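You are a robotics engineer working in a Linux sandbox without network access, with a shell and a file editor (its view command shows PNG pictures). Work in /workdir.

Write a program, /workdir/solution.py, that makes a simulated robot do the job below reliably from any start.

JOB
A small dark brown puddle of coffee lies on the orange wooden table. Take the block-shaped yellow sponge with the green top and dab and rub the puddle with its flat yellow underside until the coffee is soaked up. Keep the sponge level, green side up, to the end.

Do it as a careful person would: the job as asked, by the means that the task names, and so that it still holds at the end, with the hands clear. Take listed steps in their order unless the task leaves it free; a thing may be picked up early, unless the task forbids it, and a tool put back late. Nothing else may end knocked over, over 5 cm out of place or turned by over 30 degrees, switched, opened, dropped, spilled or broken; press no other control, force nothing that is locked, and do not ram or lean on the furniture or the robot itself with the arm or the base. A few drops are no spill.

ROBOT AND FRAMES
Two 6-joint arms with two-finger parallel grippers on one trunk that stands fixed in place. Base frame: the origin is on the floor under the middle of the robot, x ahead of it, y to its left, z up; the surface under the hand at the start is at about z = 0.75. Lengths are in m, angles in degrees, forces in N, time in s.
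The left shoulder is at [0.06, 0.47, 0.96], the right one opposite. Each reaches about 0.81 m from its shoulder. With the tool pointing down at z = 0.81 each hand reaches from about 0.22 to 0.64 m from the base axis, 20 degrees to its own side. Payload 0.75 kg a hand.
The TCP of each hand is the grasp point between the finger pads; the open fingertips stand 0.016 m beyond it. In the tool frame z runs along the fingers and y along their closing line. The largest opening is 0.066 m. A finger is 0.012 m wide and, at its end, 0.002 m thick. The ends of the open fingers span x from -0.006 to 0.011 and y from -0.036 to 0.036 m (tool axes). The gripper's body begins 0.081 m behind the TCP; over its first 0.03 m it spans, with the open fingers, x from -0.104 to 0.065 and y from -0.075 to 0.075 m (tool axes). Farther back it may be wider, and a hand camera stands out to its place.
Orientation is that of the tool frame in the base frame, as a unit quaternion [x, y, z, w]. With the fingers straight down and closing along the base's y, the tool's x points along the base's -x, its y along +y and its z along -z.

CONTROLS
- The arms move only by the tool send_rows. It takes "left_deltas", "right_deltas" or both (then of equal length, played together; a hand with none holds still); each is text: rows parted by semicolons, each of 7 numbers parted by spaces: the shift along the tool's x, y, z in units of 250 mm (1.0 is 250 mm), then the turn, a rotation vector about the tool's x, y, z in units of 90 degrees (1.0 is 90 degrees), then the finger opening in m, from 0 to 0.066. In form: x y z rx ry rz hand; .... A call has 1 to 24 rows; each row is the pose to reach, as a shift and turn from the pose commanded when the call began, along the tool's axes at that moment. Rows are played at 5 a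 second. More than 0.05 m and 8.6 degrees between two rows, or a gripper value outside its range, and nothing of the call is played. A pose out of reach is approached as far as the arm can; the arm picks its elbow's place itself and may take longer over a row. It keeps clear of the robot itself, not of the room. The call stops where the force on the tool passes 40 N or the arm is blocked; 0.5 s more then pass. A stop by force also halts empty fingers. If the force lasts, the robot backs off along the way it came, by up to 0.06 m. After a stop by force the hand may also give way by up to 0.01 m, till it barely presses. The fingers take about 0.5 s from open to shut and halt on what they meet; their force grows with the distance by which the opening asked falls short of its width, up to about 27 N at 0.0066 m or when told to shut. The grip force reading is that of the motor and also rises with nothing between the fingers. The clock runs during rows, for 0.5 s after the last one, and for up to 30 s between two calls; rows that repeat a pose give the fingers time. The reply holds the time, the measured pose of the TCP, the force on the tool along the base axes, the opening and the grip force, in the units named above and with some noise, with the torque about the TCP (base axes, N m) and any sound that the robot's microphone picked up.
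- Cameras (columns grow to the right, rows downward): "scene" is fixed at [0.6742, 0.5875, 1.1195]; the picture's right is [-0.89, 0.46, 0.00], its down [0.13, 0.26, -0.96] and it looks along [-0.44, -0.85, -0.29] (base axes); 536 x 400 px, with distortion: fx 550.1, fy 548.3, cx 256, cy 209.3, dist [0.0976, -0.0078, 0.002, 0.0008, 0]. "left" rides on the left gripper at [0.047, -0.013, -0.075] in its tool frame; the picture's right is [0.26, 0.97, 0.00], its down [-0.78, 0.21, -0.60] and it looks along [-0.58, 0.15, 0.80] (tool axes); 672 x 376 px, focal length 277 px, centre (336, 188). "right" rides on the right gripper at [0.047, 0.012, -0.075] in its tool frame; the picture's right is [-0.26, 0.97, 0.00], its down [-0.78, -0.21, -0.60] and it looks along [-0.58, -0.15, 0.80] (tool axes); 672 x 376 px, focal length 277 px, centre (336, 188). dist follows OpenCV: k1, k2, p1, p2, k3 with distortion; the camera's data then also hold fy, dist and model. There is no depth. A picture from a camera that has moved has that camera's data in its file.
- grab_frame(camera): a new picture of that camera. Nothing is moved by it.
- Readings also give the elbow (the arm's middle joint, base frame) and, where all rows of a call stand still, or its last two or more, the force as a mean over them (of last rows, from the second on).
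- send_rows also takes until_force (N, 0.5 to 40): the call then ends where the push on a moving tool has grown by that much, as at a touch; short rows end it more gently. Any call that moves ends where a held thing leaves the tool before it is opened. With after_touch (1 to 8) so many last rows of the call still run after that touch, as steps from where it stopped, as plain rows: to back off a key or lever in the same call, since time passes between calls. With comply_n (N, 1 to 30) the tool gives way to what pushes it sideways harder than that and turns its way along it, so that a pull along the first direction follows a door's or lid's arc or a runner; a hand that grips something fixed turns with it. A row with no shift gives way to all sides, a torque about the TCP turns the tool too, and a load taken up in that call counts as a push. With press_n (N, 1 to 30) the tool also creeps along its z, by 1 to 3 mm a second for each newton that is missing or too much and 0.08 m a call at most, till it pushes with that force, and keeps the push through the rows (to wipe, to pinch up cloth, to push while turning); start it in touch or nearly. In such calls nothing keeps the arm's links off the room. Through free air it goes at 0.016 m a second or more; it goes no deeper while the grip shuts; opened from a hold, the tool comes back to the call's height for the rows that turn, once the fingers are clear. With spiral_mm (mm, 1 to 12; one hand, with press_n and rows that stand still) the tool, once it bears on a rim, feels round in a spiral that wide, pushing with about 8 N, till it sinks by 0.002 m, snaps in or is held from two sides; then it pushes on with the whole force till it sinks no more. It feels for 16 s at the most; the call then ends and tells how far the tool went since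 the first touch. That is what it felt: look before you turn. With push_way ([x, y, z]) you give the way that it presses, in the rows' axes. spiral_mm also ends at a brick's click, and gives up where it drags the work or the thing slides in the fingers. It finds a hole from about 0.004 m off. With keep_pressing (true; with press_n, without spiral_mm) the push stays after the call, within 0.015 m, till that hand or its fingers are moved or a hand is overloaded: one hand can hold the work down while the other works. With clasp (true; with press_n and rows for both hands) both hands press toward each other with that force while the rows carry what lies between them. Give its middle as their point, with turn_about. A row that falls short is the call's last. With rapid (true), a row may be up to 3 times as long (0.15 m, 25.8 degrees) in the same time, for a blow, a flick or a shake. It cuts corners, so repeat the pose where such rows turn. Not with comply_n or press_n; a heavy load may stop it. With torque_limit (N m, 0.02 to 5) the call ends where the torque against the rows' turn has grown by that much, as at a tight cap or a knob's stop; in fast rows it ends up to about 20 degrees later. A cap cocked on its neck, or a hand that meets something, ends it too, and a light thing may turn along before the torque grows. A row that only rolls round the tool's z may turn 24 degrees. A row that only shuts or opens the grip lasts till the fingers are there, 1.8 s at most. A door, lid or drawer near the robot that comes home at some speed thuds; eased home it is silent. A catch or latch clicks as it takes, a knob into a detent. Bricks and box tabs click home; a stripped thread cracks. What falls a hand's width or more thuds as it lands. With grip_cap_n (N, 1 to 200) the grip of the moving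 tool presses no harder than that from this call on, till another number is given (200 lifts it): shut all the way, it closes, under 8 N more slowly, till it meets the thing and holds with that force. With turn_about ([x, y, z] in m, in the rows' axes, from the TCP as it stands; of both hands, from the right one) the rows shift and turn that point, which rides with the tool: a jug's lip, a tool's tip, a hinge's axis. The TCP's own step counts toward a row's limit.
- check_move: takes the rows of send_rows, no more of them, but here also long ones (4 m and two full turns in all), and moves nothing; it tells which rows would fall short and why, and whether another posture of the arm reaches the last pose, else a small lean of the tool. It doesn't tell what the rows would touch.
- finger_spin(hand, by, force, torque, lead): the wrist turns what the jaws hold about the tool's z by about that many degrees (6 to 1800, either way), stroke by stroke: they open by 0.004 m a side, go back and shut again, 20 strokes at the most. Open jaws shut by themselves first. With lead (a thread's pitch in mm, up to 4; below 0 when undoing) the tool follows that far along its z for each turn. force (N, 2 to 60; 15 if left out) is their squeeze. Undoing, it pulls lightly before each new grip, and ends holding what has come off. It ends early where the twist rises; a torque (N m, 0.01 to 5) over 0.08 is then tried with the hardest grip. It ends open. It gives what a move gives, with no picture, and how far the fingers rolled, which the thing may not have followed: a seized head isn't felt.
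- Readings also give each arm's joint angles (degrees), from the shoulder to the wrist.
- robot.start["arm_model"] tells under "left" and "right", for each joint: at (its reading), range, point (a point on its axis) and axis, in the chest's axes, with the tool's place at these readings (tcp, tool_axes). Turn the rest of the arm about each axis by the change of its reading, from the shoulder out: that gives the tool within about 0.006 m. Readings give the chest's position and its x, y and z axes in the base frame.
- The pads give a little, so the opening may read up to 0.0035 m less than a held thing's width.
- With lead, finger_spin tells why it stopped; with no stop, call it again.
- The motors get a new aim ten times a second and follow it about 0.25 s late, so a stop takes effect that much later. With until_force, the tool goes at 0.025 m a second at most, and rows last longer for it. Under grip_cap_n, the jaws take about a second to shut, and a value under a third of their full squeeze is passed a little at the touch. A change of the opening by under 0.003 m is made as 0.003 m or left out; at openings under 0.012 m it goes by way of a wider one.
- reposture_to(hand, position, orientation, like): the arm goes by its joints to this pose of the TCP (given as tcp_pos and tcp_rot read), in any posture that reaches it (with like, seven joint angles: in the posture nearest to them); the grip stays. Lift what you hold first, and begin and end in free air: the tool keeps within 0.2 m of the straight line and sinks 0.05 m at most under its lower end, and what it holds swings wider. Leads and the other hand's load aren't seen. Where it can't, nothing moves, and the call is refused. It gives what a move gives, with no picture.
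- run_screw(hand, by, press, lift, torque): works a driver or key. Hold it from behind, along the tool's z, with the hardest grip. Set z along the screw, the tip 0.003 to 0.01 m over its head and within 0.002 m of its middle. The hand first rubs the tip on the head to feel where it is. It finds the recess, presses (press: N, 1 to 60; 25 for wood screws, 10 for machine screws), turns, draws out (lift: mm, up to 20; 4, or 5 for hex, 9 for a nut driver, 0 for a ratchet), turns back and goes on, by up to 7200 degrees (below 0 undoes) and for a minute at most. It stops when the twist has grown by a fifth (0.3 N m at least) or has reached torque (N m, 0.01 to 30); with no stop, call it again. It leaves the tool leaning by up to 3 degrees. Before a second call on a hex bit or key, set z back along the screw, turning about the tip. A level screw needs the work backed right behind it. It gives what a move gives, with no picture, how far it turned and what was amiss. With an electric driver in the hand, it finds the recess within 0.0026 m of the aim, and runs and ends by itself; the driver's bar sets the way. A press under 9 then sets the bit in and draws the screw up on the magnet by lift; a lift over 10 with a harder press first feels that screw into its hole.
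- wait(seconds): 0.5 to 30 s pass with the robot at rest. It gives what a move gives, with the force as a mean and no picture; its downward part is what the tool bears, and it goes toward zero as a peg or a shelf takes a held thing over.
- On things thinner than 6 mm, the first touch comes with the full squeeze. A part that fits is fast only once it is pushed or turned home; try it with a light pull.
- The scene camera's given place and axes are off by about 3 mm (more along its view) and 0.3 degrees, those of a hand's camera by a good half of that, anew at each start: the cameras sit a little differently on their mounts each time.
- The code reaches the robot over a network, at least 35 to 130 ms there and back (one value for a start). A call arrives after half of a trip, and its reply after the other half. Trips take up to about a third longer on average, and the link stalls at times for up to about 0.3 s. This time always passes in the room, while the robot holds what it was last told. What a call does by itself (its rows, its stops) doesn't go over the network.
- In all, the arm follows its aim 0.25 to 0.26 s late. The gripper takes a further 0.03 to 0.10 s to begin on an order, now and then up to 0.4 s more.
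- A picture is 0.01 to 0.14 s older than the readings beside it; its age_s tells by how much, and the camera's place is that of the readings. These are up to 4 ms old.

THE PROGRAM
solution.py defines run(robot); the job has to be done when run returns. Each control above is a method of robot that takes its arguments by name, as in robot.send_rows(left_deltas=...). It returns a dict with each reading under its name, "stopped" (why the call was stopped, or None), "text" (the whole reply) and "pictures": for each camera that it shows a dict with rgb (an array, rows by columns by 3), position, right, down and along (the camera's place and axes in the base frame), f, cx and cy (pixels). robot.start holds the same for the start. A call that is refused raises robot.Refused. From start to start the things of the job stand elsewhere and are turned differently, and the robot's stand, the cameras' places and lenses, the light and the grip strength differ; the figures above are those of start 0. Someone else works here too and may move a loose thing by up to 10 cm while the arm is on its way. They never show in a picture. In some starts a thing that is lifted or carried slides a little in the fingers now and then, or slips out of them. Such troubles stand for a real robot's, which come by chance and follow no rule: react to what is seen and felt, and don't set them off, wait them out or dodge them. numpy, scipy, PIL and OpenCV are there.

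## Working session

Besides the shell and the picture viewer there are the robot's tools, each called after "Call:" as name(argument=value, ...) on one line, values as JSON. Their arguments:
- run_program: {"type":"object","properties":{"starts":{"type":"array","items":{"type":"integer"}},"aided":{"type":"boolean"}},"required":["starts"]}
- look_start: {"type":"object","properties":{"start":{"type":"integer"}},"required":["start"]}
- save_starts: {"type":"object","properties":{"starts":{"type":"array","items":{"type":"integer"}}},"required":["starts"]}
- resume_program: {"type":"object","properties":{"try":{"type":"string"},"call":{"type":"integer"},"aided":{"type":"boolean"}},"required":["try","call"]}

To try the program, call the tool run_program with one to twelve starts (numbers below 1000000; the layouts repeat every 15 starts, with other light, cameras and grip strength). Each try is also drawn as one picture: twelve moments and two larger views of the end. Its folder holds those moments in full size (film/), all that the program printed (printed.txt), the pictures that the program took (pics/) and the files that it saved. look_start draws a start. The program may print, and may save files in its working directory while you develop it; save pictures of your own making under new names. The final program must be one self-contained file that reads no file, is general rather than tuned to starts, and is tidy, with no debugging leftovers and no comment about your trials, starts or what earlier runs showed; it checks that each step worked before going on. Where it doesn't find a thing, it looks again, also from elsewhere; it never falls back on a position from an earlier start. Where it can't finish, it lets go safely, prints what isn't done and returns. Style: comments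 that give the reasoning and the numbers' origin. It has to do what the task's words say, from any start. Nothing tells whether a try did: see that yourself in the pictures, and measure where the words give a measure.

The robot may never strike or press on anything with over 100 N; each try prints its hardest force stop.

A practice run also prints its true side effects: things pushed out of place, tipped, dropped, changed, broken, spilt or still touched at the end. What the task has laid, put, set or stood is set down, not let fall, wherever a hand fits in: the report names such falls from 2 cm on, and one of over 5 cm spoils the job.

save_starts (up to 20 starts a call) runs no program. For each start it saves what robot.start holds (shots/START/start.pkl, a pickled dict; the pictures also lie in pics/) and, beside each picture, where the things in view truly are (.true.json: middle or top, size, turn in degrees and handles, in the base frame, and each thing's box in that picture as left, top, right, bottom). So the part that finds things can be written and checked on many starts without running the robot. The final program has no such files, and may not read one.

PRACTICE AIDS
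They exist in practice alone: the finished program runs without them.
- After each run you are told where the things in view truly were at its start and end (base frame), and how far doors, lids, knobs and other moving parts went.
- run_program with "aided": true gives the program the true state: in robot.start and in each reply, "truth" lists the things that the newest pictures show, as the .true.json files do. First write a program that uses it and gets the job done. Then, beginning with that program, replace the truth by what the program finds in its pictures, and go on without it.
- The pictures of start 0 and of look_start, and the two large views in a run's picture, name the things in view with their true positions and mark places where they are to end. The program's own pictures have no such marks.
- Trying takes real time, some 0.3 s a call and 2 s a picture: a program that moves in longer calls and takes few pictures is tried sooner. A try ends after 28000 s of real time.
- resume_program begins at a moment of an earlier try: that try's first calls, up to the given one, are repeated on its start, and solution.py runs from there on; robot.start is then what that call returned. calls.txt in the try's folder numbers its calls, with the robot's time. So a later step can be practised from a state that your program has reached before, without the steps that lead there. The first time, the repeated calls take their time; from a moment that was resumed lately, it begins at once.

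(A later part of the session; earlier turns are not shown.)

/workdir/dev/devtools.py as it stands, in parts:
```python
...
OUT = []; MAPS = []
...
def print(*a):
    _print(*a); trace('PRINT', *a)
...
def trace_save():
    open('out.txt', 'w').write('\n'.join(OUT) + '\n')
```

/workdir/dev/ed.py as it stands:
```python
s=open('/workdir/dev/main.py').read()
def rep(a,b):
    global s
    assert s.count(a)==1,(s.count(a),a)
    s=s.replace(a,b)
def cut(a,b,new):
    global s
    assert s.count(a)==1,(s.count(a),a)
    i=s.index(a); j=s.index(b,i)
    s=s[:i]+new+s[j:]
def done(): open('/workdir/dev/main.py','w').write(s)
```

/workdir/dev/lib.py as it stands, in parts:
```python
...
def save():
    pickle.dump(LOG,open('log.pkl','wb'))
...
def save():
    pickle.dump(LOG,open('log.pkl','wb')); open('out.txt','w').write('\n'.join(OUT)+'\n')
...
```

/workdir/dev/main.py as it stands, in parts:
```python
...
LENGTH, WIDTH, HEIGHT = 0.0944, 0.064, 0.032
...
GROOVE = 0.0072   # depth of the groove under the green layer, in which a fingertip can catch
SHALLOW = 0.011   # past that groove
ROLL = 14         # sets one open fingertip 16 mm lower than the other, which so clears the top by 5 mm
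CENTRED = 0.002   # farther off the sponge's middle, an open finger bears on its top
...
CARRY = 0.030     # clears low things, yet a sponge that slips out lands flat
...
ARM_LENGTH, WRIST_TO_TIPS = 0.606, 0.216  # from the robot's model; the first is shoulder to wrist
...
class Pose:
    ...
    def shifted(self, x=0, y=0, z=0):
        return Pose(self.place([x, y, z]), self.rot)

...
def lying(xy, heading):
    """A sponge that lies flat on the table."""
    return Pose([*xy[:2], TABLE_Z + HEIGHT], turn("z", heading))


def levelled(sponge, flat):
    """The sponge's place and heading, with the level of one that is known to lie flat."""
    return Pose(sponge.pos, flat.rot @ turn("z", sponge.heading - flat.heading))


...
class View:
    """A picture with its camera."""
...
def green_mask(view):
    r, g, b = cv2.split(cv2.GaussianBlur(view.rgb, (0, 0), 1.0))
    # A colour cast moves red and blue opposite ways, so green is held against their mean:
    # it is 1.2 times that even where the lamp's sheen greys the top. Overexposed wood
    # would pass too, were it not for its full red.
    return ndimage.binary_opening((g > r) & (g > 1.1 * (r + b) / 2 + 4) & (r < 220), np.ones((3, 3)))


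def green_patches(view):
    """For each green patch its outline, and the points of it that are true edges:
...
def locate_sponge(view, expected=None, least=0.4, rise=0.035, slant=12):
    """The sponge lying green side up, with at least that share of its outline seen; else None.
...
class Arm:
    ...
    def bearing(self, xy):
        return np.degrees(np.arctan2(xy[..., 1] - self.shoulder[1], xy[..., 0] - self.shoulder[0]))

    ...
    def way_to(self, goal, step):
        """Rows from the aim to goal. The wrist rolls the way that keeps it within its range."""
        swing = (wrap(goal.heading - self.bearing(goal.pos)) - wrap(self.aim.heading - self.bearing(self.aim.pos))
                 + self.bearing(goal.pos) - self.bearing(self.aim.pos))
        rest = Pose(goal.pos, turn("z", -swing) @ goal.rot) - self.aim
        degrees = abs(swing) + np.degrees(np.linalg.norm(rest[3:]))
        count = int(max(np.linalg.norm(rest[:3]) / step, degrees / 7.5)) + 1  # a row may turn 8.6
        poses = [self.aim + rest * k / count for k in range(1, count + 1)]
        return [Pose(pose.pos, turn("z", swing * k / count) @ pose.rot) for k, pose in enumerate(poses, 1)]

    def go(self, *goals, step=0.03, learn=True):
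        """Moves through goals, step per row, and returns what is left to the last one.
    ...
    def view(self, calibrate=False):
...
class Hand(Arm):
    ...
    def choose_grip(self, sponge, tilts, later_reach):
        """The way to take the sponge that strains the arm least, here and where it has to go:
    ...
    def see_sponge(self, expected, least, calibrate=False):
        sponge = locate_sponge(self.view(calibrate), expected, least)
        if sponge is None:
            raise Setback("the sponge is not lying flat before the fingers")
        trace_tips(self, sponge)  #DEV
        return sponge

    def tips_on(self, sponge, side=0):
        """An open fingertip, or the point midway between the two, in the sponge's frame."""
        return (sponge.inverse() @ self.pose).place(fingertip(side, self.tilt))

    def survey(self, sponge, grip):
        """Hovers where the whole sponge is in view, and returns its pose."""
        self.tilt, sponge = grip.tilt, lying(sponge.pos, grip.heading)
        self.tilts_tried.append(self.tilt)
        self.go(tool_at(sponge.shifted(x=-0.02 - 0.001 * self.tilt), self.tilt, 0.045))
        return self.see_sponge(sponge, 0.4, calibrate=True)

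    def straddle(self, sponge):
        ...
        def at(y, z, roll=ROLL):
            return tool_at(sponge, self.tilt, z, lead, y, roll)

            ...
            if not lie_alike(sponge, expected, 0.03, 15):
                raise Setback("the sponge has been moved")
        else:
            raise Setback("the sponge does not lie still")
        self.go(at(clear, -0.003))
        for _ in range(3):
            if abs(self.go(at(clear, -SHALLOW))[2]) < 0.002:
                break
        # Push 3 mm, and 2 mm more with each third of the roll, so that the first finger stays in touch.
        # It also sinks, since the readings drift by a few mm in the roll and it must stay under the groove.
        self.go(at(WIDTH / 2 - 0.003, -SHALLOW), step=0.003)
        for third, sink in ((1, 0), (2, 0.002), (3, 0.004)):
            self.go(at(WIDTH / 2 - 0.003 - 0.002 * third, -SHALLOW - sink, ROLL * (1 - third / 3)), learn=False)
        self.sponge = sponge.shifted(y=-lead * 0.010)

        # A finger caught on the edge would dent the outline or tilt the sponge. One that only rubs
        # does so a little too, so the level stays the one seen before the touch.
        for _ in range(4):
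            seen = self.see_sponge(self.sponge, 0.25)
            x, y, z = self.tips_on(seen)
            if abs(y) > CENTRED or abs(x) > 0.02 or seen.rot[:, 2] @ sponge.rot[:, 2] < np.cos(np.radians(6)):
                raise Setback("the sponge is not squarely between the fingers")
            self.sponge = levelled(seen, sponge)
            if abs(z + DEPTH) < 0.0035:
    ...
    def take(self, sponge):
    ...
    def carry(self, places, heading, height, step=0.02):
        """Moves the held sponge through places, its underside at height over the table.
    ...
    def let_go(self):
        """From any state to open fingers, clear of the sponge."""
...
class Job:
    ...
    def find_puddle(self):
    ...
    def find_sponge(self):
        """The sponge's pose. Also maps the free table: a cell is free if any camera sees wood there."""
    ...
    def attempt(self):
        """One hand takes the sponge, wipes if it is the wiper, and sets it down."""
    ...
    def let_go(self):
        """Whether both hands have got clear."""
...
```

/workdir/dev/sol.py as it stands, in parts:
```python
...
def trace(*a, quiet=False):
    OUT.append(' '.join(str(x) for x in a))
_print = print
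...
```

```bash
cd /workdir/dev; cat > /tmp/p.py <<'EOF'
import sys; sys.path.insert(0,'/workdir/dev')
from ed import *; import ed
cut("        # Push 3 mm, and 2 mm more with each third", "        # A finger caught on the edge would dent", '''        # Push by 3 mm, till the finger is seen to touch the sponge under the groove.
        for _ in range(3):
            self.go(at(WIDTH / 2 - 0.003, -SHALLOW), step=0.003)
            self.sponge = sponge
            seen = self.see_sponge(sponge, 0.25)
            _, y, z = self.tips_on(seen, lead)
            sponge = levelled(seen, sponge)
            trace('PUSHED', round(lead * y * 1000, 1), round(z * 1000, 1))  #DEV
            if lead * y < WIDTH / 2 + 0.001 and abs(z + SHALLOW) < 0.002:
                break
        # Push 2 mm more with each third of the roll, so that it stays in touch. It also sinks, since the
        # readings drift by up to 4 mm in the roll and it must stay under the groove.
        for third, sink in ((1, 0), (2, 0.002), (3, 0.004)):
            self.go(at(WIDTH / 2 - 0.002 * third, -SHALLOW - sink, ROLL * (1 - third / 3)), learn=False)
        self.sponge = sponge.shifted(y=-lead * 0.007)

''')
rep("SHALLOW = 0.011   # past that groove","SHALLOW = 0.012   # past that groove")
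rep("ROLL = 14         # sets one open fingertip 16 mm lower","ROLL = 15         # sets one open fingertip 17 mm lower")
ed.done()
EOF
python /tmp/p.py; ls e1*.py; cat e13.py | head -50
```

```text
e1.py
e10.py
e11.py
e12.py
e13.py
e14.py
e15.py

def run(robot):
    """Catches made on purpose, to try the way out."""
    job = Job(robot)
    rng = np.random.default_rng(int(robot.start['left_tcp_pos'][0] * 1e4))
    try:
        job.find_puddle()
        job.attempt()
        hand = job.wiper
        sponge = None
        for k in range(10):
            try:
                sponge = sponge or job.find_sponge()
                sponge = hand.survey(sponge, hand.choose_grip(sponge, (20, 25), lambda t: 0))
                off, depth = rng.choice([-1, 1]) * rng.uniform(0.0015, 0.005), rng.uniform(0.012, 0.02)
                for z in (0.02, 0.01, 0.004):
                    hand.go(tool_at(sponge.shifted(y=off), hand.tilt, z))
                sponge = hand.see_sponge(sponge, 0.25)
                hand.go(tool_at(sponge.shifted(y=off), hand.tilt, 0.002))
                hand.sponge = sponge
                hand.go(tool_at(sponge.shifted(y=off), hand.tilt, -depth), step=0.004, learn=False)
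                n0 = len(OUT)
                ok = job.let_go()
                T = [l for l in OUT[n0:] if 'TIPS' in l]
                slant = [round(np.degrees(np.arccos(min(1, np.array(l.split(' n [')[1].strip(']').split(), float) @ sponge.rot[:, 2])))) for l in T]
                acts = ''.join('P' if 'PUT' in l else 'U' if l == 'UP' else '?' if 'located None' in l else '.' if 'TIPS' in l else '' for l in OUT[n0:])
                end = locate_sponge(hand.view(), None, 0.3)
                trace('CYCLE', round(off * 1000, 1), round(depth * 1000), ok, acts, 'slant', slant, 'drag', end and np.round((end.pos - sponge.pos)[:2] * 1000), T[0].split('rel')[0])
                sponge = end and lying(end.pos, end.heading)
            except Setback as why:
                print('Setback', why)
                job.let_go(); sponge = None
    except Impasse as why:
        print(why)
    finally:
        trace_save()
```

```bash
cd /workdir/dev; cat > /tmp/p.py <<'EOF'
import sys; sys.path.insert(0,'/workdir/dev')
from ed import *; import ed
rep("self.go(at(WIDTH / 2 - 0.002 * third, -SHALLOW - sink","self.go(at(WIDTH / 2 - 0.001 - 0.002 * third, -SHALLOW - sink")
rep("self.sponge = sponge.shifted(y=-lead * 0.007)","self.sponge = sponge.shifted(y=-lead * 0.008)")
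ed.done()
EOF
python /tmp/p.py; cat e12.py
```

```text
def run(robot):
    """Slips at many heights, as the robot would meet them: the move stops where the sponge leaves."""
    job = Job(robot)
    rng = np.random.default_rng(int(robot.start['left_tcp_pos'][0] * 1e4))
    try:
        job.find_puddle()
        job.attempt()
        hand = job.wiper
        for k, height in enumerate(rng.permutation([0.008, 0.012, 0.014, 0.016, 0.018, 0.02, 0.022, 0.026])):
            try:
                sponge = job.find_sponge()
                grip = hand.choose_grip(sponge, (20, 25), lambda t: 0)
                sponge = hand.survey(sponge, grip)
                hand.take(sponge)
                spot = np.array([0.42, 0.06]) + rng.uniform(-0.03, 0.03, 2)
                hand.carry([spot], None, CARRY)
                hand.go(hand.flat_at(spot, hand.bearing(spot), height) @ hand.hold, step=0.01)
                n0 = len(OUT)
                hand.opening = OPEN; hand.play([hand.aim] * 3)
                if k % 2: hand.go(hand.pose + np.r_[rng.uniform(-0.005, 0.005, 2), 0, 0, 0, 0], learn=False)
                hand.set_opening(SQUEEZED)
                g = hand.reply['left_grasp_force']
                try:
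                    hand.check_hold(True); why = 'held'
                except Setback as e:
                    why = str(e)[11:22]
                job.let_go()
                T = [l for l in OUT[n0:] if 'TIPS' in l]
                slant = max(np.degrees(np.arccos(min(1, float(l.split(' n [')[1].split()[2].strip(']'))))) for l in T)
                end = locate_sponge(hand.view(), None, 0.3)
                trace('CYCLE', height, 'g', g, why, 'looks', len(T), 'putback', sum('PUT' in l for l in OUT[n0:]), 'slant', round(slant), 'drag', end and np.round((end.pos[:2] - spot) * 1000), T[0].split('rel')[0])
            except Setback as why:
                print('Setback', why)
                job.let_go()
    finally:
        trace_save()
```

```bash
cd /workdir/dev; cat > e16.py <<'EOF'

def run(robot):
    """The job, then many plain pick-ups."""
    job = Job(robot)
    rng = np.random.default_rng(int(robot.start['left_tcp_pos'][0] * 1e4))
    try:
        job.find_puddle()
        while not job.dry: job.attempt()
        hand = job.wiper
        sponge = None
        for k in range(12):
            try:
                sponge = sponge or job.find_sponge()
                sponge = hand.survey(sponge, hand.choose_grip(sponge, (10, 20, 25), lambda t: 0))
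                hand.take(sponge)
                spot = np.array([0.41, 0.06]) + rng.uniform(-0.04, 0.04, 2)
                hand.carry([spot], hand.bearing(spot) + rng.uniform(-35, 35), CARRY)
                n0 = len(OUT)
                hand.let_go()
                acts = ''.join('P' if 'PUT' in l else 'U' if l == 'UP' else 'S' if l == 'SINK' else '?' if 'located None' in l else '.' if 'TIPS' in l else '' for l in OUT[n0:])
                end = locate_sponge(hand.view(), None, 0.3)
                trace('CYCLE', acts, 'drag', end and round(np.linalg.norm(end.pos[:2] - spot) * 1000))
                sponge = end and lying(end.pos, end.heading)
            except Setback as why:
                print('Setback', why)
                job.let_go(); sponge = None
    except Impasse as why:
        print(why)
    finally:
        trace_save()
EOF
cat main.py devtools.py e16.py > ../solution.py; python -c "import ast;ast.parse(open('/workdir/solution.py').read())"
```

```text
(no output)
```

Call:
run_program(starts=[28,27,37,38])

```text
start 28: the program ran to its end; ended at 557 s after 526 calls; force stops 0; side effects: none; picture: runs/026_start28/film.png
truly, at the start (base frame, m): sponge middle [0.401, -0.058, 0.766]; cleaning dish middle [0.34, -0.33, 0.763], turned -180.0 degrees; front right bare motor middle [0.612, -0.084, 0.771], turned to -0.0 degrees (shut 0.0, open 360.0); front left bare motor middle [0.663, -0.242, 0.771], turned to 0.0 degrees (shut 0.0, open 360.0); bare quadcopter middle [0.716, -0.138, 0.78], turned -162.0 degrees
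truly, at the end (base frame, m): sponge middle [0.413, 0.079, 0.766]; cleaning dish middle [0.34, -0.33, 0.763], turned -180.0 degrees; third head strap link middle [0.67, 0.111, 0.762], turned to -0.0 degrees (shut -60.0, open 60.0); second head strap link middle [0.683, 0.082, 0.762], turned to -0.0 degrees (shut -60.0, open 60.0); fourth head strap link middle [0.691, 0.137, 0.762], turned to -0.0 degrees (shut -60.0, open 60.0); toothbrush middle [0.28, -0.48, 0.758], turned -85.0 degrees; pliers middle [0.372, -0.48, 0.758], turned -100.0 degrees; front right bare motor middle [0.612, -0.084, 0.771], turned to -0.0 degrees (shut 0.0, open 360.0); first head strap link middle [0.709, 0.066, 0.762], turned to -0.0 degrees (shut -60.0, open 60.0); fifth head strap link middle [0.726, 0.143, 0.762], turned to -0.0 degrees (shut -60.0, open 60.0); sixth head strap link middle [0.758, 0.139, 0.762], turned to -0.0 degrees (shut -60.0, open 60.0); seventh head strap link middle [0.788, 0.149, 0.761], turned to -0.0 degrees (shut -60.0, open 60.0); rear right bare motor middle [0.754, -0.037, 0.771], turned to -0.0 degrees (shut 0.0, open 360.0); bare quadcopter middle [0.716, -0.138, 0.78], turned -162.0 degrees; front left bare motor middle [0.663, -0.242, 0.771], turned to 0.0 degrees (shut 0.0, open 360.0)
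truly, parts that move: front right bare motor turns from 0 (shut) to 360 (open) degrees: -0 at the start, -0 to -0 on the way, -0 at the end; front left bare motor turns from 0 (shut) to 360 (open) degrees: 0 at the start, 0 to 0 on the way, 0 at the end; third head strap link turns from -60 (shut) to 60 (open) degrees: -0 at the start, -0 to -0 on the way, -0 at the end; fourth head strap link turns from -60 (shut) to 60 (open) degrees: -0 at the start, -0 to -0 on the way, -0 at the end; second head strap link turns from -60 (shut) to 60 (open) degrees: -0 at the start, -0 to -0 on the way, -0 at the end; fifth head strap link turns from -60 (shut) to 60 (open) degrees: -0 at the start, -0 to -0 on the way, -0 at the end; first head strap link turns from -60 (shut) to 60 (open) degrees: -0 at the start, -0 to -0 on the way, -0 at the end; sixth head strap link turns from -60 (shut) to 60 (open) degrees: -0 at the start, -0 to -0 on the way, -0 at the end
Setback the sponge is not squarely between the fingers

start 27: the program ran to its end; ended at 627 s after 560 calls; force stops 0; side effects: none; picture: runs/026_start27/film.png
truly, at the start (base frame, m): sponge middle [0.32, -0.197, 0.766]; cleaning dish middle [0.39, -0.38, 0.763], turned 180.0 degrees; pliers middle [0.422, -0.53, 0.758], turned -100.0 degrees; toothbrush middle [0.33, -0.53, 0.758], turned -85.0 degrees; front right bare motor middle [0.662, -0.134, 0.771], turned to -0.0 degrees (shut 0.0, open 360.0); front left bare motor middle [0.713, -0.292, 0.771], turned to 0.0 degrees (shut 0.0, open 360.0); bare quadcopter middle [0.765, -0.188, 0.78], turned -162.0 degrees; third head strap link middle [0.72, 0.06, 0.762], turned to -0.0 degrees (shut -60.0, open 60.0)
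truly, at the end (base frame, m): sponge middle [0.376, 0.08, 0.766]; cleaning dish middle [0.39, -0.38, 0.763], turned 180.0 degrees; toothbrush middle [0.33, -0.53, 0.758], turned -85.0 degrees; pliers middle [0.422, -0.53, 0.758], turned -100.0 degrees; third head strap link middle [0.72, 0.06, 0.762], turned to -0.0 degrees (shut -60.0, open 60.0); fourth head strap link middle [0.741, 0.086, 0.762], turned to -0.0 degrees (shut -60.0, open 60.0); second head strap link middle [0.733, 0.031, 0.762], turned to -0.0 degrees (shut -60.0, open 60.0); front right bare motor middle [0.662, -0.134, 0.771], turned to -0.0 degrees (shut 0.0, open 360.0); spiral cable wrap middle [0.758, 0.048, 0.756], turned 112.0 degrees; first head strap link middle [0.759, 0.016, 0.762], turned to -0.0 degrees (shut -60.0, open 60.0); fifth head strap link middle [0.776, 0.093, 0.762], turned to -0.0 degrees (shut -60.0, open 60.0)
truly, parts that move: front right bare motor turns from 0 (shut) to 360 (open) degrees: -0 at the start, -0 to -0 on the way, -0 at the end; front left bare motor turns from 0 (shut) to 360 (open) degrees: 0 at the start, 0 to 0 on the way, 0 at the end; third head strap link turns from -60 (shut) to 60 (open) degrees: -0 at the start, -0 to -0 on the way, -0 at the end; fourth head strap link turns from -60 (shut) to 60 (open) degrees: -0 at the start, -0 to -0 on the way, -0 at the end; second head strap link turns from -60 (shut) to 60 (open) degrees: -0 at the start, -0 to -0 on the way, -0 at the end; first head strap link turns from -60 (shut) to 60 (open) degrees: -0 at the start, -0 to -0 on the way, -0 at the end; fifth head strap link turns from -60 (shut) to 60 (open) degrees: -0 at the start, -0 to -0 on the way, -0 at the end; sixth head strap link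 turns from -60 (shut) to 60 (open) degrees: -0 at the start, -0 to -0 on the way, -0 at the end

start 37: the program ran to its end; ended at 582 s after 562 calls; force stops 0; side effects: none; picture: runs/026_start37/film.png
truly, at the start (base frame, m): sponge middle [0.345, -0.18, 0.766]; cleaning dish middle [0.39, -0.38, 0.763], turned 180.0 degrees; front right bare motor middle [0.662, -0.134, 0.771], turned to -0.0 degrees (shut 0.0, open 360.0); third head strap link middle [0.72, 0.06, 0.762], turned to -0.0 degrees (shut -60.0, open 60.0); second head strap link middle [0.733, 0.031, 0.762], turned to -0.0 degrees (shut -60.0, open 60.0); fourth head strap link middle [0.741, 0.086, 0.762], turned to -0.0 degrees (shut -60.0, open 60.0); pliers middle [0.422, -0.53, 0.758], turned -100.0 degrees; toothbrush middle [0.33, -0.53, 0.758], turned -85.0 degrees; spiral cable wrap middle [0.758, 0.048, 0.756], turned 112.0 degrees; first head strap link middle [0.759, 0.016, 0.762], turned to -0.0 degrees (shut -60.0, open 60.0); fifth head strap link middle [0.776, 0.093, 0.762], turned to -0.0 degrees (shut -60.0, open 60.0); front left bare motor middle [0.713, -0.292, 0.771], turned to 0.0 degrees (shut 0.0, open 360.0); sixth head strap link middle [0.808, 0.088, 0.762], turned to -0.0 degrees (shut -60.0, open 60.0); bare quadcopter middle [0.765, -0.188, 0.78], turned -162.0 degrees
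truly, at the end (base frame, m): sponge middle [0.433, 0.096, 0.766]; cleaning dish middle [0.39, -0.38, 0.763], turned 180.0 degrees; third head strap link middle [0.72, 0.06, 0.762], turned to -0.0 degrees (shut -60.0, open 60.0); second head strap link middle [0.733, 0.031, 0.762], turned to -0.0 degrees (shut -60.0, open 60.0); fourth head strap link middle [0.741, 0.086, 0.762], turned to -0.0 degrees (shut -60.0, open 60.0); front right bare motor middle [0.662, -0.134, 0.771], turned to -0.0 degrees (shut 0.0, open 360.0); spiral cable wrap middle [0.758, 0.048, 0.756], turned 112.0 degrees; first head strap link middle [0.759, 0.016, 0.762], turned to -0.0 degrees (shut -60.0, open 60.0); fifth head strap link middle [0.776, 0.093, 0.762], turned to -0.0 degrees (shut -60.0, open 60.0); sixth head strap link middle [0.808, 0.088, 0.762], turned to -0.0 degrees (shut -60.0, open 60.0)
truly, parts that move: front right bare motor turns from 0 (shut) to 360 (open) degrees: -0 at the start, -0 to -0 on the way, -0 at the end; third head strap link turns from -60 (shut) to 60 (open) degrees: -0 at the start, -0 to -0 on the way, -0 at the end; second head strap link turns from -60 (shut) to 60 (open) degrees: -0 at the start, -0 to -0 on the way, -0 at the end; fourth head strap link turns from -60 (shut) to 60 (open) degrees: -0 at the start, -0 to -0 on the way, -0 at the end; first head strap link turns from -60 (shut) to 60 (open) degrees: -0 at the start, -0 to -0 on the way, -0 at the end; fifth head strap link turns from -60 (shut) to 60 (open) degrees: -0 at the start, -0 to -0 on the way, -0 at the end; front left bare motor turns from 0 (shut) to 360 (open) degrees: 0 at the start, 0 to 0 on the way, 0 at the end; sixth head strap link turns from -60 (shut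) to 60 (open) degrees: -0 at the start, -0 to -0 on the way, -0 at the end

start 38: the program ran to its end; ended at 661 s after 571 calls; force stops 0; side effects: none; picture: runs/026_start38/film.png
truly, at the start (base frame, m): sponge middle [0.327, -0.154, 0.766]; cleaning dish middle [0.39, -0.33, 0.763], turned 180.0 degrees; toothbrush middle [0.33, -0.48, 0.758], turned -85.0 degrees; pliers middle [0.422, -0.48, 0.758], turned -100.0 degrees; third head strap link middle [0.72, 0.11, 0.762], turned to -0.0 degrees (shut -60.0, open 60.0); fourth head strap link middle [0.741, 0.136, 0.762], turned to -0.0 degrees (shut -60.0, open 60.0); second head strap link middle [0.733, 0.081, 0.762], turned to -0.0 degrees (shut -60.0, open 60.0); front right bare motor middle [0.662, -0.084, 0.771], turned to -0.0 degrees (shut 0.0, open 360.0)
truly, at the end (base frame, m): sponge middle [0.377, 0.095, 0.766]; cleaning dish middle [0.39, -0.33, 0.763], turned 180.0 degrees; toothbrush middle [0.33, -0.48, 0.758], turned -85.0 degrees; pliers middle [0.422, -0.48, 0.758], turned -100.0 degrees; third head strap link middle [0.72, 0.11, 0.762], turned to -0.0 degrees (shut -60.0, open 60.0); second head strap link middle [0.733, 0.081, 0.762], turned to -0.0 degrees (shut -60.0, open 60.0); front right bare motor middle [0.662, -0.084, 0.771], turned to -0.0 degrees (shut 0.0, open 360.0); fourth head strap link middle [0.741, 0.136, 0.762], turned to -0.0 degrees (shut -60.0, open 60.0); spiral cable wrap middle [0.758, 0.098, 0.756], turned 112.0 degrees; first head strap link middle [0.759, 0.066, 0.762], turned to -0.0 degrees (shut -60.0, open 60.0); fifth head strap link middle [0.776, 0.143, 0.762], turned to -0.0 degrees (shut -60.0, open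 60.0)
truly, parts that move: third head strap link turns from -60 (shut) to 60 (open) degrees: -0 at the start, -0 to -0 on the way, -0 at the end; fourth head strap link turns from -60 (shut) to 60 (open) degrees: -0 at the start, -0 to -0 on the way, -0 at the end; second head strap link turns from -60 (shut) to 60 (open) degrees: -0 at the start, -0 to -0 on the way, -0 at the end; front right bare motor turns from 0 (shut) to 360 (open) degrees: -0 at the start, -0 to -0 on the way, -0 at the end; first head strap link turns from -60 (shut) to 60 (open) degrees: -0 at the start, -0 to -0 on the way, -0 at the end; fifth head strap link turns from -60 (shut) to 60 (open) degrees: -0 at the start, -0 to -0 on the way, -0 at the end; front left bare motor turns from 0 (shut) to 360 (open) degrees: 0 at the start, 0 to 0 on the way, 0 at the end; rear right bare motor turns from 0 (shut) to 360 (open) degrees: -0 at the start, -0 to -0 on the way, -0 at the end
```

```bash
cd /workdir/dev; for s in 28 27 37 38; do echo == $s; grep -hE 'CYCLE|PRINT|PUSHED' ../runs/026_start$s/out.txt | sed 's/PUSHED/P/; s/CYCLE/=>/' | tr '\n' ' ' | sed 's/drag [0-9]*/&\n/g'; done; f=../runs/026_start28/out.txt; grep -B42 -A25 'PRINT Setback' $f | grep -v 'cand\|fit\|located' | cut -c1-200
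```

```text
== 28
P 32.0 -13.5 P 31.5 -13.2 => .. drag 4
 P 32.3 -10.6 => ... drag 5
 P 31.8 -11.6 => .. drag 5
 P 32.0 -13.5 => .. drag 2
 P 32.0 -12.4 => .. drag 5
 P 32.3 -13.3 => .. drag 3
 P 32.1 -12.4 => .. drag 2
 P 31.4 -10.3 => .. drag 7
 P 32.0 -12.4 => .. drag 2
 P 31.6 -13.4 PRINT Setback the sponge is not squarely between the fingers P 32.0 -12.7 => .. drag 7
 P 31.8 -12.5 => .. drag 7
 == 27
P 32.0 -11.9 P 32.2 -13.3 P 32.3 -11.4 => .. drag 6
 P 32.0 -11.2 => .. drag 2
 P 31.9 -11.4 => .. drag 5
 P 31.3 -12.0 => .. drag 4
 P 31.7 -12.0 => .. drag 2
 P 32.2 -11.8 => .. drag 4
 P 31.3 -11.6 => .. drag 7
 P 32.3 -13.8 => .. drag 6
 P 31.5 -10.6 => .. drag 7
 P 32.5 -11.5 => .. drag 3
 P 31.7 -11.6 => .. drag 4
 P 31.5 -13.0 => .. drag 4
 == 37
P 31.8 -11.8 P 31.8 -12.4 P 31.0 -9.6 P 31.0 -12.8 => ?.U.. drag 7
 P 31.8 -10.7 => .. drag 1
 P 32.2 -13.0 => .. drag 3
 P 32.5 -13.6 => .. drag 2
 P 31.5 -8.6 P 31.8 -16.0 P 31.6 -10.2 => .. drag 3
 P 31.9 -12.1 => .. drag 6
 P 31.8 -12.1 => .. drag 5
 P 31.8 -13.4 => .. drag 4
 P 31.5 -11.5 => .. drag 2
 P 31.1 -13.1 => .. drag 5
 P 31.7 -13.2 => .. drag 1
 P 31.7 -13.0 => .. drag 7
 == 38
P 32.1 -12.3 P 31.3 -14.4 P 31.6 -11.1 P 31.8 -11.8 => .. drag 4
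 P 31.7 -10.6 => .. drag 6
 P 31.5 -11.0 => .. drag 5
 P 31.4 -10.7 => .. drag 5
 P 31.6 -11.4 => .. drag 4
 P 32.1 -10.2 => .. drag 7
 P 31.8 -11.2 => .. drag 5
 P 31.8 -12.5 => .. drag 5
 P 32.0 -11.3 => .. drag 2
 P 32.0 -10.5 => .. drag 6
 P 31.8 -11.3 => .. drag 3
 P 31.5 -11.8 => .. drag 6
 CYCLE .. drag 2
L t=463.6 p=[0.415 0.078 0.845] F=[1.0, -3.6, 6.6] w=0.0659 g=0.0 q=[47, 31, 0, 90, 3, 39, -7]  
    miss [-0.     0.65   0.213] [-0.106 -0.035 -0.161]
  mount [-0.309 -0.068  1.22 ] 1.0
  TIPS [-38.4  36.9  42.2] [-38.  -29.   46.2] rel [-3.5 -0.3  0.3] n [-0.045 -0.043  0.998]
L t=465.1 p=[0.426 0.039 0.827] F=[-11.3, 17.7, 2.9] w=0.0659 g=0.0 q=[56, 40, 0, 80, -27, 44, 17]  
    miss [-0.306 -0.667  0.533] [-0.09   0.083 -0.362]
L t=466.1 p=[0.427 0.04  0.818] F=[3.7, -4.5, 6.1] w=0.0659 g=0.0 q=[56, 41, 0, 80, -28, 43, 18]  
    miss [-0.058 -0.44  -0.047] [-0.129  0.209  0.046]
L t=467.0 p=[0.426 0.039 0.812] F=[-4.7, 5.7, 4.7] w=0.0659 g=0.1 q=[56, 41, 0, 80, -28, 42, 18]  
    miss [ 0.411  0.516 -0.436] [ 0.246 -0.117 -0.011]
  TIPS [-3.8 27.7 18.1] [ -3.3 -36.1   1.2] rel [14.8  0.5  0.5] n [-0.05  -0.034  0.998]
L t=468.1 p=[0.428 0.035 0.809] F=[-6.8, 13.2, 4.3] w=0.0659 g=0.0 q=[56, 42, 0, 80, -29, 42, 19]  
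    miss [-0.735  0.198 -1.017] [ 0.033  0.342 -0.061]
L t=469.0 p=[0.427 0.035 0.799] F=[2.2, -5.0, 6.3] w=0.0659 g=0.1 q=[56, 43, 0, 80, -29, 41, 19]  
    miss [ 0.316  0.703 -0.101] [ 0.143 -0.118  0.092]
L t=471.6 p=[0.434 0.042 0.798] F=[10.5, -16.4, -5.2] w=0.0659 g=0.0 q=[55, 43, 0, 80, -29, 40, 18]  
    miss [ 0.518 -1.127  1.243] [-0.512 -0.039  0.198]
  TIPS [-2.4 32.1  3.9] [ -2.2 -31.6 -13.4] rel [15.2 -0.2  0.1] n [-0.044 -0.043  0.998]
PUSHED 31.6 -13.4
L t=472.6 p=[0.44  0.043 0.796] F=[-3.0, 1.4, -7.6] w=0.0659 g=0.1 q=[52, 43, 0, 80, -20, 38, 10]  
    miss [-0.561 -0.065  1.309] [ 0.168 -0.107  0.022]
L t=473.6 p=[0.444 0.044 0.795] F=[-9.4, 11.0, 4.7] w=0.0659 g=0.1 q=[50, 43, 0, 80, -11, 37, 3]  
    miss [-0.661  1.428 -2.192] [0.459 0.103 0.085]
L t=474.5 p=[0.447 0.047 0.79 ] F=[-15.3, 15.3, 4.7] w=0.0659 g=0.0 q=[48, 43, 0, 79, -2, 37, -5]  
    miss [-0.744  0.984 -1.767] [0.503 0.09  0.165]
  TIPS [ 4.9 32.3 -8.8] [  4.4 -32.8 -19.7] rel [ 9.5 -1.3 -0.6] n [0.095 0.056 0.994]
PRINT Setback the sponge is not squarely between the fingers
  TIPS [ 4.8 32.4 -8.8] [  4.3 -32.7 -19.6] rel [ 9.4 -1.3 -0.6] n [0.094 0.054 0.994]
UP
L t=477.2 p=[0.447 0.047 0.796] F=[-3.2, 3.1, -8.9] w=0.0659 g=0.1 q=[48, 43, 0, 79, -1, 38, -6]  
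    miss [0.1 0.1 1.5] [-0.041 -0.378 -0.113]
  TIPS [ 3.1 32.2 -3.3] [  3.8 -33.6  -8.4] rel [ 4.5 -1.5  0.5] n [ 0.033 -0.001  0.999]
UP
L t=478.5 p=[0.447 0.046 0.802] F=[-1.8, 2.0, -9.1] w=0.0659 g=0.1 q=[48, 42, 0, 78, -1, 39, -6]  
    miss [0.3 0.7 1.9] [ 0.04  -0.423  0.007]
  TIPS [ 5.3 33.2  1.2] [  5.9 -32.7   2.6] rel [-1.3 -0.1  0.5] n [-0.055 -0.04   0.998]
UP
L t=479.7 p=[0.446 0.045 0.808] F=[-2.3, 2.1, -9.7] w=0.0659 g=0.1 q=[48, 42, 0, 78, 0, 40, -6]  
    miss [0.5 0.7 2.4] [-0.053 -0.353  0.039]
  TIPS [ 5.8 32.1  6.7] [  6.2 -33.8   8.5] rel [-1.6  0.1  0.4] n [-0.055 -0.042  0.998]
```

```bash
cd /workdir/dev; f=../runs/026_start37/out.txt; n=$(grep -n 'CYCLE ?' $f | head -1 | cut -d: -f1); sed -n "$((n-62)),${n}p" $f | grep -v 'miss \[' | cut -c1-200
```

```text
L t=178.0 p=[ 0.352 -0.053  0.787] F=[-9.4, 18.4, 3.6] w=0.066 g=0.0 q=[61, 47, 0, 72, -1, 37, 7]  
   fit 226 miss 0.99 fitting 0.91 perim 793
   cand [ 0.356 -0.057  0.783] -55.3 share 0.46 True
  located (array([ 0.356, -0.057,  0.783]), np.float64(-55.3)) share 0.46
  TIPS [ -1.3  32.  -14.3] [ -0.9 -34.  -14. ] rel [-0.3  0.1  0.3] n [ 0.047 -0.007  0.999]
L t=179.2 p=[ 0.352 -0.053  0.783] F=[-8.2, 15.1, 5.9] w=0.066 g=0.1 q=[61, 48, 0, 72, -1, 37, 7]  
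L t=180.6 p=[ 0.352 -0.052  0.777] F=[-1.3, 2.3, 3.2] w=0.066 g=0.1 q=[61, 48, 0, 73, 0, 36, 5]  
   fit 139 miss 0.63 fitting 0.96 perim 827
   cand [ 0.355 -0.055  0.783] -55.6 share 0.32 True
  located (array([ 0.355, -0.055,  0.783]), np.float64(-55.6)) share 0.32
  TIPS [ -0.7  32.8 -24.3] [ -0.7 -33.2 -24.7] rel [ 0.4  1.4 -0. ] n [0.05  0.014 0.999]
L t=182.5 p=[ 0.352 -0.052  0.776] F=[-1.2, 2.2, 3.4] w=0.0475 g=5.7 q=[61, 48, 0, 73, 0, 36, 5]  
L t=184.8 p=[ 0.351 -0.05   0.798] F=[-4.1, 7.7, -0.4] w=0.0477 g=4.8 q=[61, 46, 0, 73, 0, 40, 5] stopped in row 7 (left hand): the held thing left the tool; the commanded pose is now the measured one
  HELD 35896 0.89
L t=186.4 p=[ 0.352 -0.055  0.811] F=[5.4, -9.3, -6.3] w=0.0477 g=5.3 q=[61, 45, 0, 71, 1, 41, 5]  
  HELD 36066 0.89
L t=188.7 p=[0.378 0.077 0.808] F=[10.8, -12.7, -6.9] w=0.0477 g=4.8 q=[47, 31, 0, 101, 21, 28, -33]  
  HELD 35752 0.9
L t=190.5 p=[0.379 0.075 0.782] F=[-5.9, 7.2, 5.4] w=0.0477 g=5.5 q=[47, 34, 0, 100, 22, 25, -34]  
L t=192.1 p=[0.378 0.077 0.776] F=[-4.2, 2.3, 5.0] w=0.0478 g=5.6 q=[47, 35, 0, 101, 23, 24, -35]  
L t=193.9 p=[0.378 0.078 0.775] F=[-1.4, 1.5, 4.2] w=0.0614 g=1.7 q=[47, 35, 0, 101, 23, 24, -35]  
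L t=195.7 p=[0.377 0.078 0.774] F=[2.0, -3.1, 4.6] w=0.066 g=0.1 q=[47, 35, 0, 101, 23, 24, -36]  
   fit 95 miss 0.53 fitting 0.98 perim 812
   cand [0.38  0.073 0.783] -64.4 share 0.24 True
   fit 95 miss 2.85 fitting 0.63 perim 798
   cand [0.387 0.078 0.765] 32.7 share -0.03 True
   fit 95 miss 0.53 fitting 0.98 perim 812
   cand [0.38  0.073 0.783] 115.6 share 0.24 True
  located None share 0.25
  TIPS [ -1.5  32.2 -27.9] [ -1.8 -33.8 -27.8] rel [-0.1  0.3 -0.2] n [0.057 0.001 0.998]
UP
L t=198.2 p=[0.376 0.079 0.783] F=[2.4, -2.9, -9.1] w=0.066 g=0.1 q=[47, 34, 0, 101, 22, 26, -35]  
   fit 166 miss 0.36 fitting 0.99 perim 782
   cand [0.379 0.073 0.783] -64.4 share 0.45 True
  located (array([0.379, 0.073, 0.783]), np.float64(-64.4)) share 0.45
  TIPS [ -2.9  32.4 -18.7] [ -3.1 -33.6 -17.7] rel [-0.9  1.2 -0.2] n [0.043 0.007 0.999]
L t=200.0 p=[0.367 0.097 0.785] F=[9.2, -11.3, -6.8] w=0.066 g=0.0 q=[47, 31, 0, 107, 25, 23, -39]  
L t=201.6 p=[0.358 0.116 0.783] F=[9.8, -10.5, -7.6] w=0.066 g=0.0 q=[46, 28, 0, 112, 30, 20, -44]  
L t=203.2 p=[0.349 0.136 0.782] F=[8.8, -10.3, -7.3] w=0.066 g=0.1 q=[44, 26, 0, 116, 35, 19, -50]  
   fit 91 miss 0.34 fitting 0.97 perim 401
   cand [0.381 0.074 0.784] -62.5 share 0.45 True
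  located (array([0.381, 0.074, 0.784]), np.float64(-62.5)) share 0.45
  TIPS [-65.6  32.3 -19.1] [-67.7 -33.6 -18.2] rel [-0.7  2.6 -1.9] n [0.031 0.038 0.999]
L t=205.2 p=[0.351 0.137 0.861] F=[-1.2, 0.4, -9.3] w=0.066 g=0.1 q=[44, 15, 0, 114, 22, 31, -36]  
   fit 176 miss 2.49 fitting 0.57 perim 388
   cand [0.384 0.085 0.774] 38.5 share -0.29 False
   fit 176 miss 0.12 fitting 1.0 perim 386
   cand [0.378 0.073 0.783] 118.2 share 1.0 True
  located (array([0.378, 0.073, 0.783]), np.float64(118.2)) share 1.0
CYCLE ?.U.. drag 7
```

```bash
cd /workdir/dev; cat > /tmp/v2.py <<'EOF'
import sys,json,glob,numpy as np,cv2
exec(open('/workdir/dev/main.py').read()+open('/workdir/dev/devtools.py').read())
from PIL import Image
def load(p):
    d=json.load(open(p[:-4]+'.json')); d['rgb']=np.array(Image.open(p).convert('RGB')); return View(d,True)
allp=sorted(glob.glob('/workdir/runs/026_start37/pics/*left.png'),key=lambda f:int(f.split('/')[-1].split('_')[0]))[:60]
ims=[]
for p in allp:
    v=load(p)
    for outline,edges in green_patches(v):
        if len(edges) in (139,95) and v.pos[2]<0.88:
            print(p)
            im=v.rgb.astype(np.uint8).copy(); im2=im.copy()
            for e in outline: im[int(e[1]),int(e[0])]=(255,255,255)
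            for e in edges: cv2.circle(im,tuple(np.rint(e).astype(int).tolist()),1,(0,0,255),-1)
            ims+= [im2,im]
Image.fromarray(np.vstack([np.hstack(ims[:2]),np.hstack(ims[2:4])])).save('t.png')
EOF
python /tmp/v2.py
```

```text
/workdir/runs/026_start37/pics/185_left.png
/workdir/runs/026_start37/pics/199_left.png
```

View /workdir/dev/t.png

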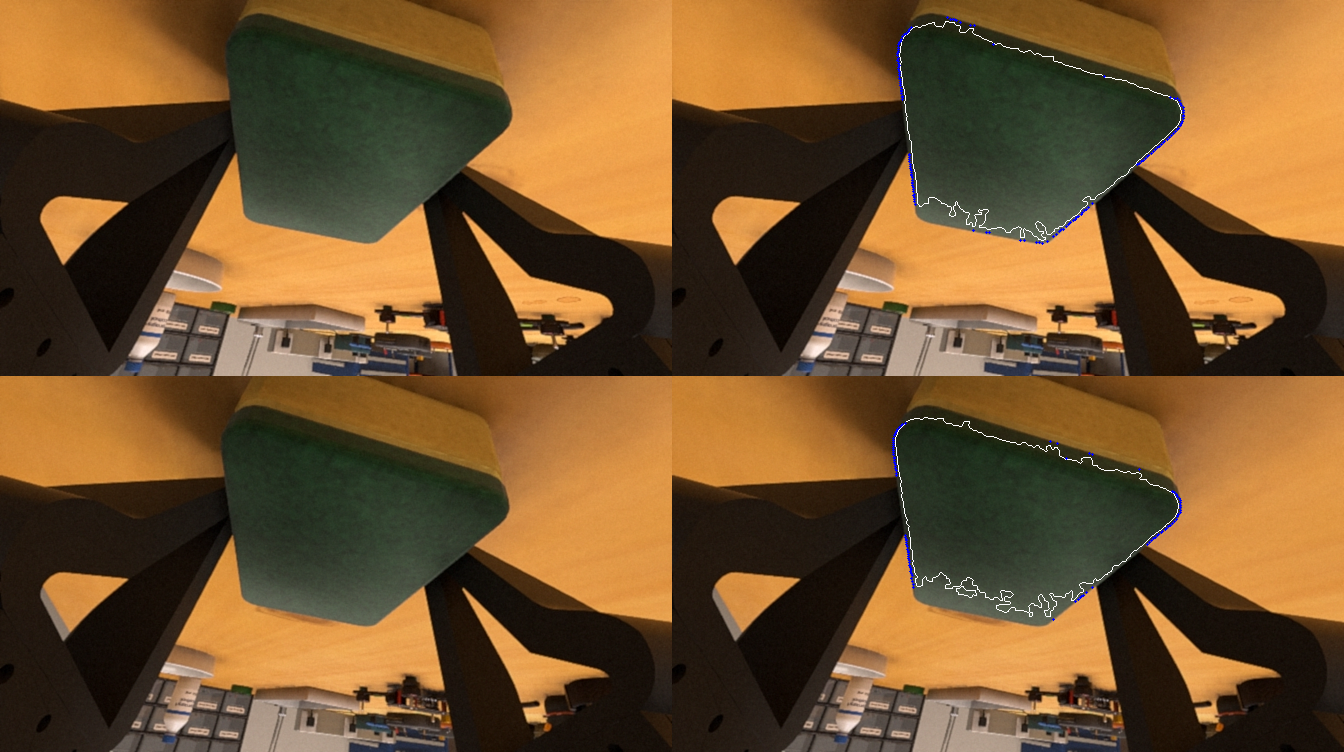

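```bash
cd /workdir/dev; python - <<'EOF'
from PIL import Image; import numpy as np, cv2
a=cv2.GaussianBlur(np.array(Image.open('/workdir/runs/026_start37/pics/199_left.png').convert('RGB')).astype(np.float32),(0,0),1)
for y in range(40,256,12): 
    r,g,b=a[y-1:y+2,335:345].mean((0,1)); print(y,round(r),round(g),round(b),round(2*g/(r+b),3), round(g/r,3))
for n,(x,y) in dict(finger=(100,150),finger2=(480,260),dish=(185,280),drawers=(225,350)).items(): print(n,a[y-1:y+2,x-1:x+2].mean((0,1)).round())
EOF
ls ../shots | wc -l; ls
```

```text
40 137 89 28 1.083 0.653
52 98 73 31 1.124 0.744
64 40 39 20 1.313 0.974
76 25 38 19 1.734 1.534
88 36 56 34 1.606 1.567
100 34 46 31 1.411 1.338
112 38 52 34 1.44 1.365
124 40 55 36 1.435 1.372
136 41 53 37 1.348 1.295
148 41 55 38 1.404 1.346
160 44 57 40 1.362 1.309
172 48 59 44 1.294 1.244
184 52 61 46 1.241 1.172
196 57 66 51 1.216 1.155
208 63 71 57 1.188 1.124
220 73 80 64 1.165 1.097
232 85 93 76 1.155 1.099
244 119 106 81 1.061 0.889
finger [32. 22. 14.]
finger2 [33. 18.  7.]
dish [152. 105.  67.]
drawers [101.  91.  87.]
40
a1.py
a2.py
a3.py
a4.py
a5.py
a6.py
build.sh
chk.py
devtools.py
e1.py
e10.py
e11.py
e12.py
e13.py
e14.py
e15.py
e16.py
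e2.py
e3.py
e4.py
e5.py
e6.py
e7.py
e8.py
e9.py
ed.py
f_left.png
f_right.png
fing.pkl
flag.py
lib.py
lst.py
m_a.png
m_b.png
m_c.png
m_d.png
main.py
main_012.py
main_020.py
main_023.py
main_025.py
mont.py
p1.py
p2.py
rect.py
sh1.pkl
sh1.py
sh2.py
show.sh
sol.py
st.py
st2.py
st3.py
sum.sh
t.png
t1.py
t2.py
t3.py
t4.py
vis.py
vl.py
```

```bash
cd /workdir/dev; cat > gm.py <<'EOF'
import sys,json,glob,re,pickle,numpy as np,cv2,time
from multiprocessing import Pool
exec(open('/workdir/dev/main.py').read()+open('/workdir/dev/devtools.py').read())
from PIL import Image
def load(p):
    d=json.load(open(p[:-4]+'.json')); d['rgb']=np.array(Image.open(p).convert('RGB')); return View(d,'scene' not in p)
K=[1.1,4]
def green_mask(view):
    r, g, b = cv2.split(cv2.GaussianBlur(view.rgb, (0, 0), 1.0))
    return ndimage.binary_opening((g > r) & (g > K[0] * (r + b) / 2 + K[1]) & (r < 220), np.ones((3, 3)))
def one(p):
    v=load(p); res=[]
    for k in ((1.1,4),(1.06,4),(1.03,4)):
        K[:]=k; OUT.clear(); t=time.time()
        s=locate_sponge(v,None,0.1)
        res.append((float(OUT[-1].split()[-1]) if s else 0, s.pos if s else np.full(3,np.nan), len(list(green_patches(v))), time.time()-t))
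    return p,v.pos[2],res
if __name__=='__main__':
    rng=np.random.default_rng(0)
    ds={}
    for d in sorted(glob.glob('/workdir/runs/0[12]*')): ds[d.split('start')[-1]]=d
    ps=glob.glob('/workdir/shots/*/pics/*.png')
    for d in ds.values():
        q=sorted(glob.glob(d+'/pics/*.png'))[3:60]; ps+=list(rng.permutation(q)[:16])
    print(len(ps),len(ds))
    with Pool(2) as P: R=P.map(one,ps,chunksize=8)
    pickle.dump(R,open('gm.pkl','wb'))
EOF
OMP_NUM_THREADS=1 timeout 570 python gm.py; python - <<'EOF'
import pickle,numpy as np
np.set_printoptions(precision=2,suppress=True,linewidth=200)
R=pickle.load(open('/workdir/dev/gm.pkl','rb'))
S=np.array([[x[0] for x in r[2]] for r in R]); N=np.array([[x[2] for x in r[2]] for r in R]); T=np.array([[x[3] for x in r[2]] for r in R])
print('found>.4',(S>.4).sum(0),'>.25',(S>.25).sum(0),'patches',N.sum(0),'time',T.mean(0),T.max(0))
for r,s in zip(R,S):
    d=max(np.nan_to_num(np.linalg.norm(r[2][0][1]-x[1])) for x in r[2])
    if np.ptp(s)>0.12 or (d>0.004 and s.max()>0.3): print(r[0][9:],round(r[1],2),s,round(d*1000,1))
EOF
```

```text
716 39
found>.4 [426 427 426] >.25 [455 453 454] patches [671 677 701] time [0.07 0.06 0.07] [0.14 0.18 0.19]
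runs/020_start12/pics/173_left.png 0.84 [0.14 0.12 0.  ] 0.0
runs/021_start13/pics/117_left.png 0.82 [0.71 0.93 0.93] 0.1
runs/015_start15/pics/138_left.png 0.83 [0.54 0.89 0.89] 0.2
runs/015_start18/pics/138_left.png 0.83 [0.65 0.99 0.99] 0.5
runs/015_start22/pics/127_left.png 0.86 [0.   0.14 0.  ] 0.0
runs/025_start30/pics/161_left.png 0.83 [0.71 0.88 0.88] 0.1
runs/018_start32/pics/146_left.png 0.83 [0.69 0.98 0.98] 0.2
runs/018_start32/pics/005_left.png 1.07 [0.47 0.   0.  ] 0.0
runs/026_start37/pics/151_left.png 0.83 [0.33 0.58 0.56] 0.1
```

```bash
cd /workdir/dev; cat > /tmp/v3.py <<'EOF'
import sys; sys.argv=['x']
src=open('/workdir/dev/gm.py').read().split("if __name__")[0]; exec(src)
v=load('/workdir/runs/018_start32/pics/005_left.png'); ims=[]
for k in ((1.1,4),(1.06,4)):
    K[:]=k; OUT.clear(); locate_sponge(v,None,0.1); _print('\n'.join(OUT))
    im=v.rgb.astype(np.uint8).copy()
    for outline,edges in green_patches(v):
        for e in outline: im[int(e[1]),int(e[0])]=(255,255,255)
        for e in edges: cv2.circle(im,tuple(np.rint(e).astype(int).tolist()),1,(0,0,255),-1)
    ims.append(im)
Image.fromarray(np.hstack(ims)).save('t.png')
EOF
python /tmp/v3.py
```

```text
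   fit 24 miss 1.85 fitting 0.58 perim 132
   cand [ 0.433 -0.248  0.782] 38.0 share -0.1 False
   fit 24 miss 0.07 fitting 1.0 perim 113
   cand [ 0.421 -0.255  0.784] 135.2 share 0.47 True
  located (array([ 0.421, -0.255,  0.784]), np.float64(135.2)) share 0.47
   fit 25 miss 1.8 fitting 0.6 perim 132
   cand [ 0.433 -0.248  0.782] 37.6 share -0.08 False
   fit 25 miss 0.07 fitting 1.0 perim 114
   cand [ 0.419 -0.251  0.786] 134.9 share 0.48 False
  located None share 0.1
```

View /workdir/dev/t.png

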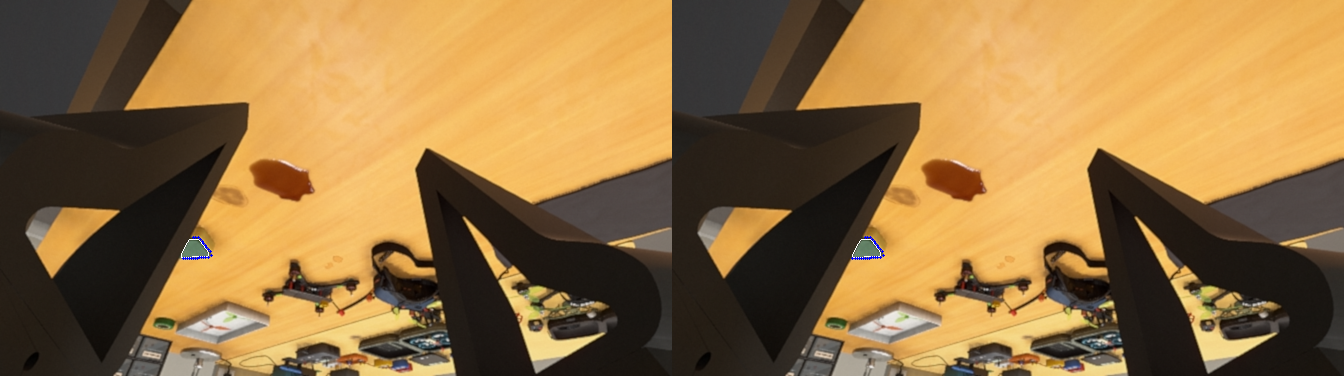

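```bash
cd /workdir/dev; cat > /tmp/p.py <<'EOF'
import sys; sys.path.insert(0,'/workdir/dev')
from ed import *; import ed
rep("it is 1.2 times that even where","it is 1.15 times that even where")
rep("(g > 1.1 * (r + b) / 2 + 4)","(g > 1.06 * (r + b) / 2 + 4)")
rep("""        count = int(max(np.linalg.norm(rest[:3]) / step, degrees / 7.5)) + 1  # a row may turn 8.6
""","""        # A turn about the fingertips moves the wrist, so that counts as a step too. A row may turn 8.6.
        length = max(np.linalg.norm(rest[:3]), WRIST_TO_TIPS * np.radians(degrees))
        count = int(max(length / step, degrees / 7.5)) + 1
""")
cut("        # Push 2 mm more with each third", "        self.sponge = sponge.shifted(y=-lead * 0.008)", '''        # Roll upright; slowly, as the joints lag unequally and the tips would sway. Push 2 mm more with each
        # third, to stay in touch, and sink, since the readings drift by up to 4 mm in the roll.
        for third, sink in ((1, 0), (2, 0.002), (3, 0.004)):
            self.go(at(WIDTH / 2 - 0.001 - 0.002 * third, -SHALLOW - sink, ROLL * (1 - third / 3)),
                    step=0.003, learn=False)
''')
ed.done()
EOF
python /tmp/p.py; cp main.py main_027.py; cat main.py devtools.py e16.py > ../solution.py; python -c "import ast;ast.parse(open('/workdir/solution.py').read())"
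```

```text
(no output)
```

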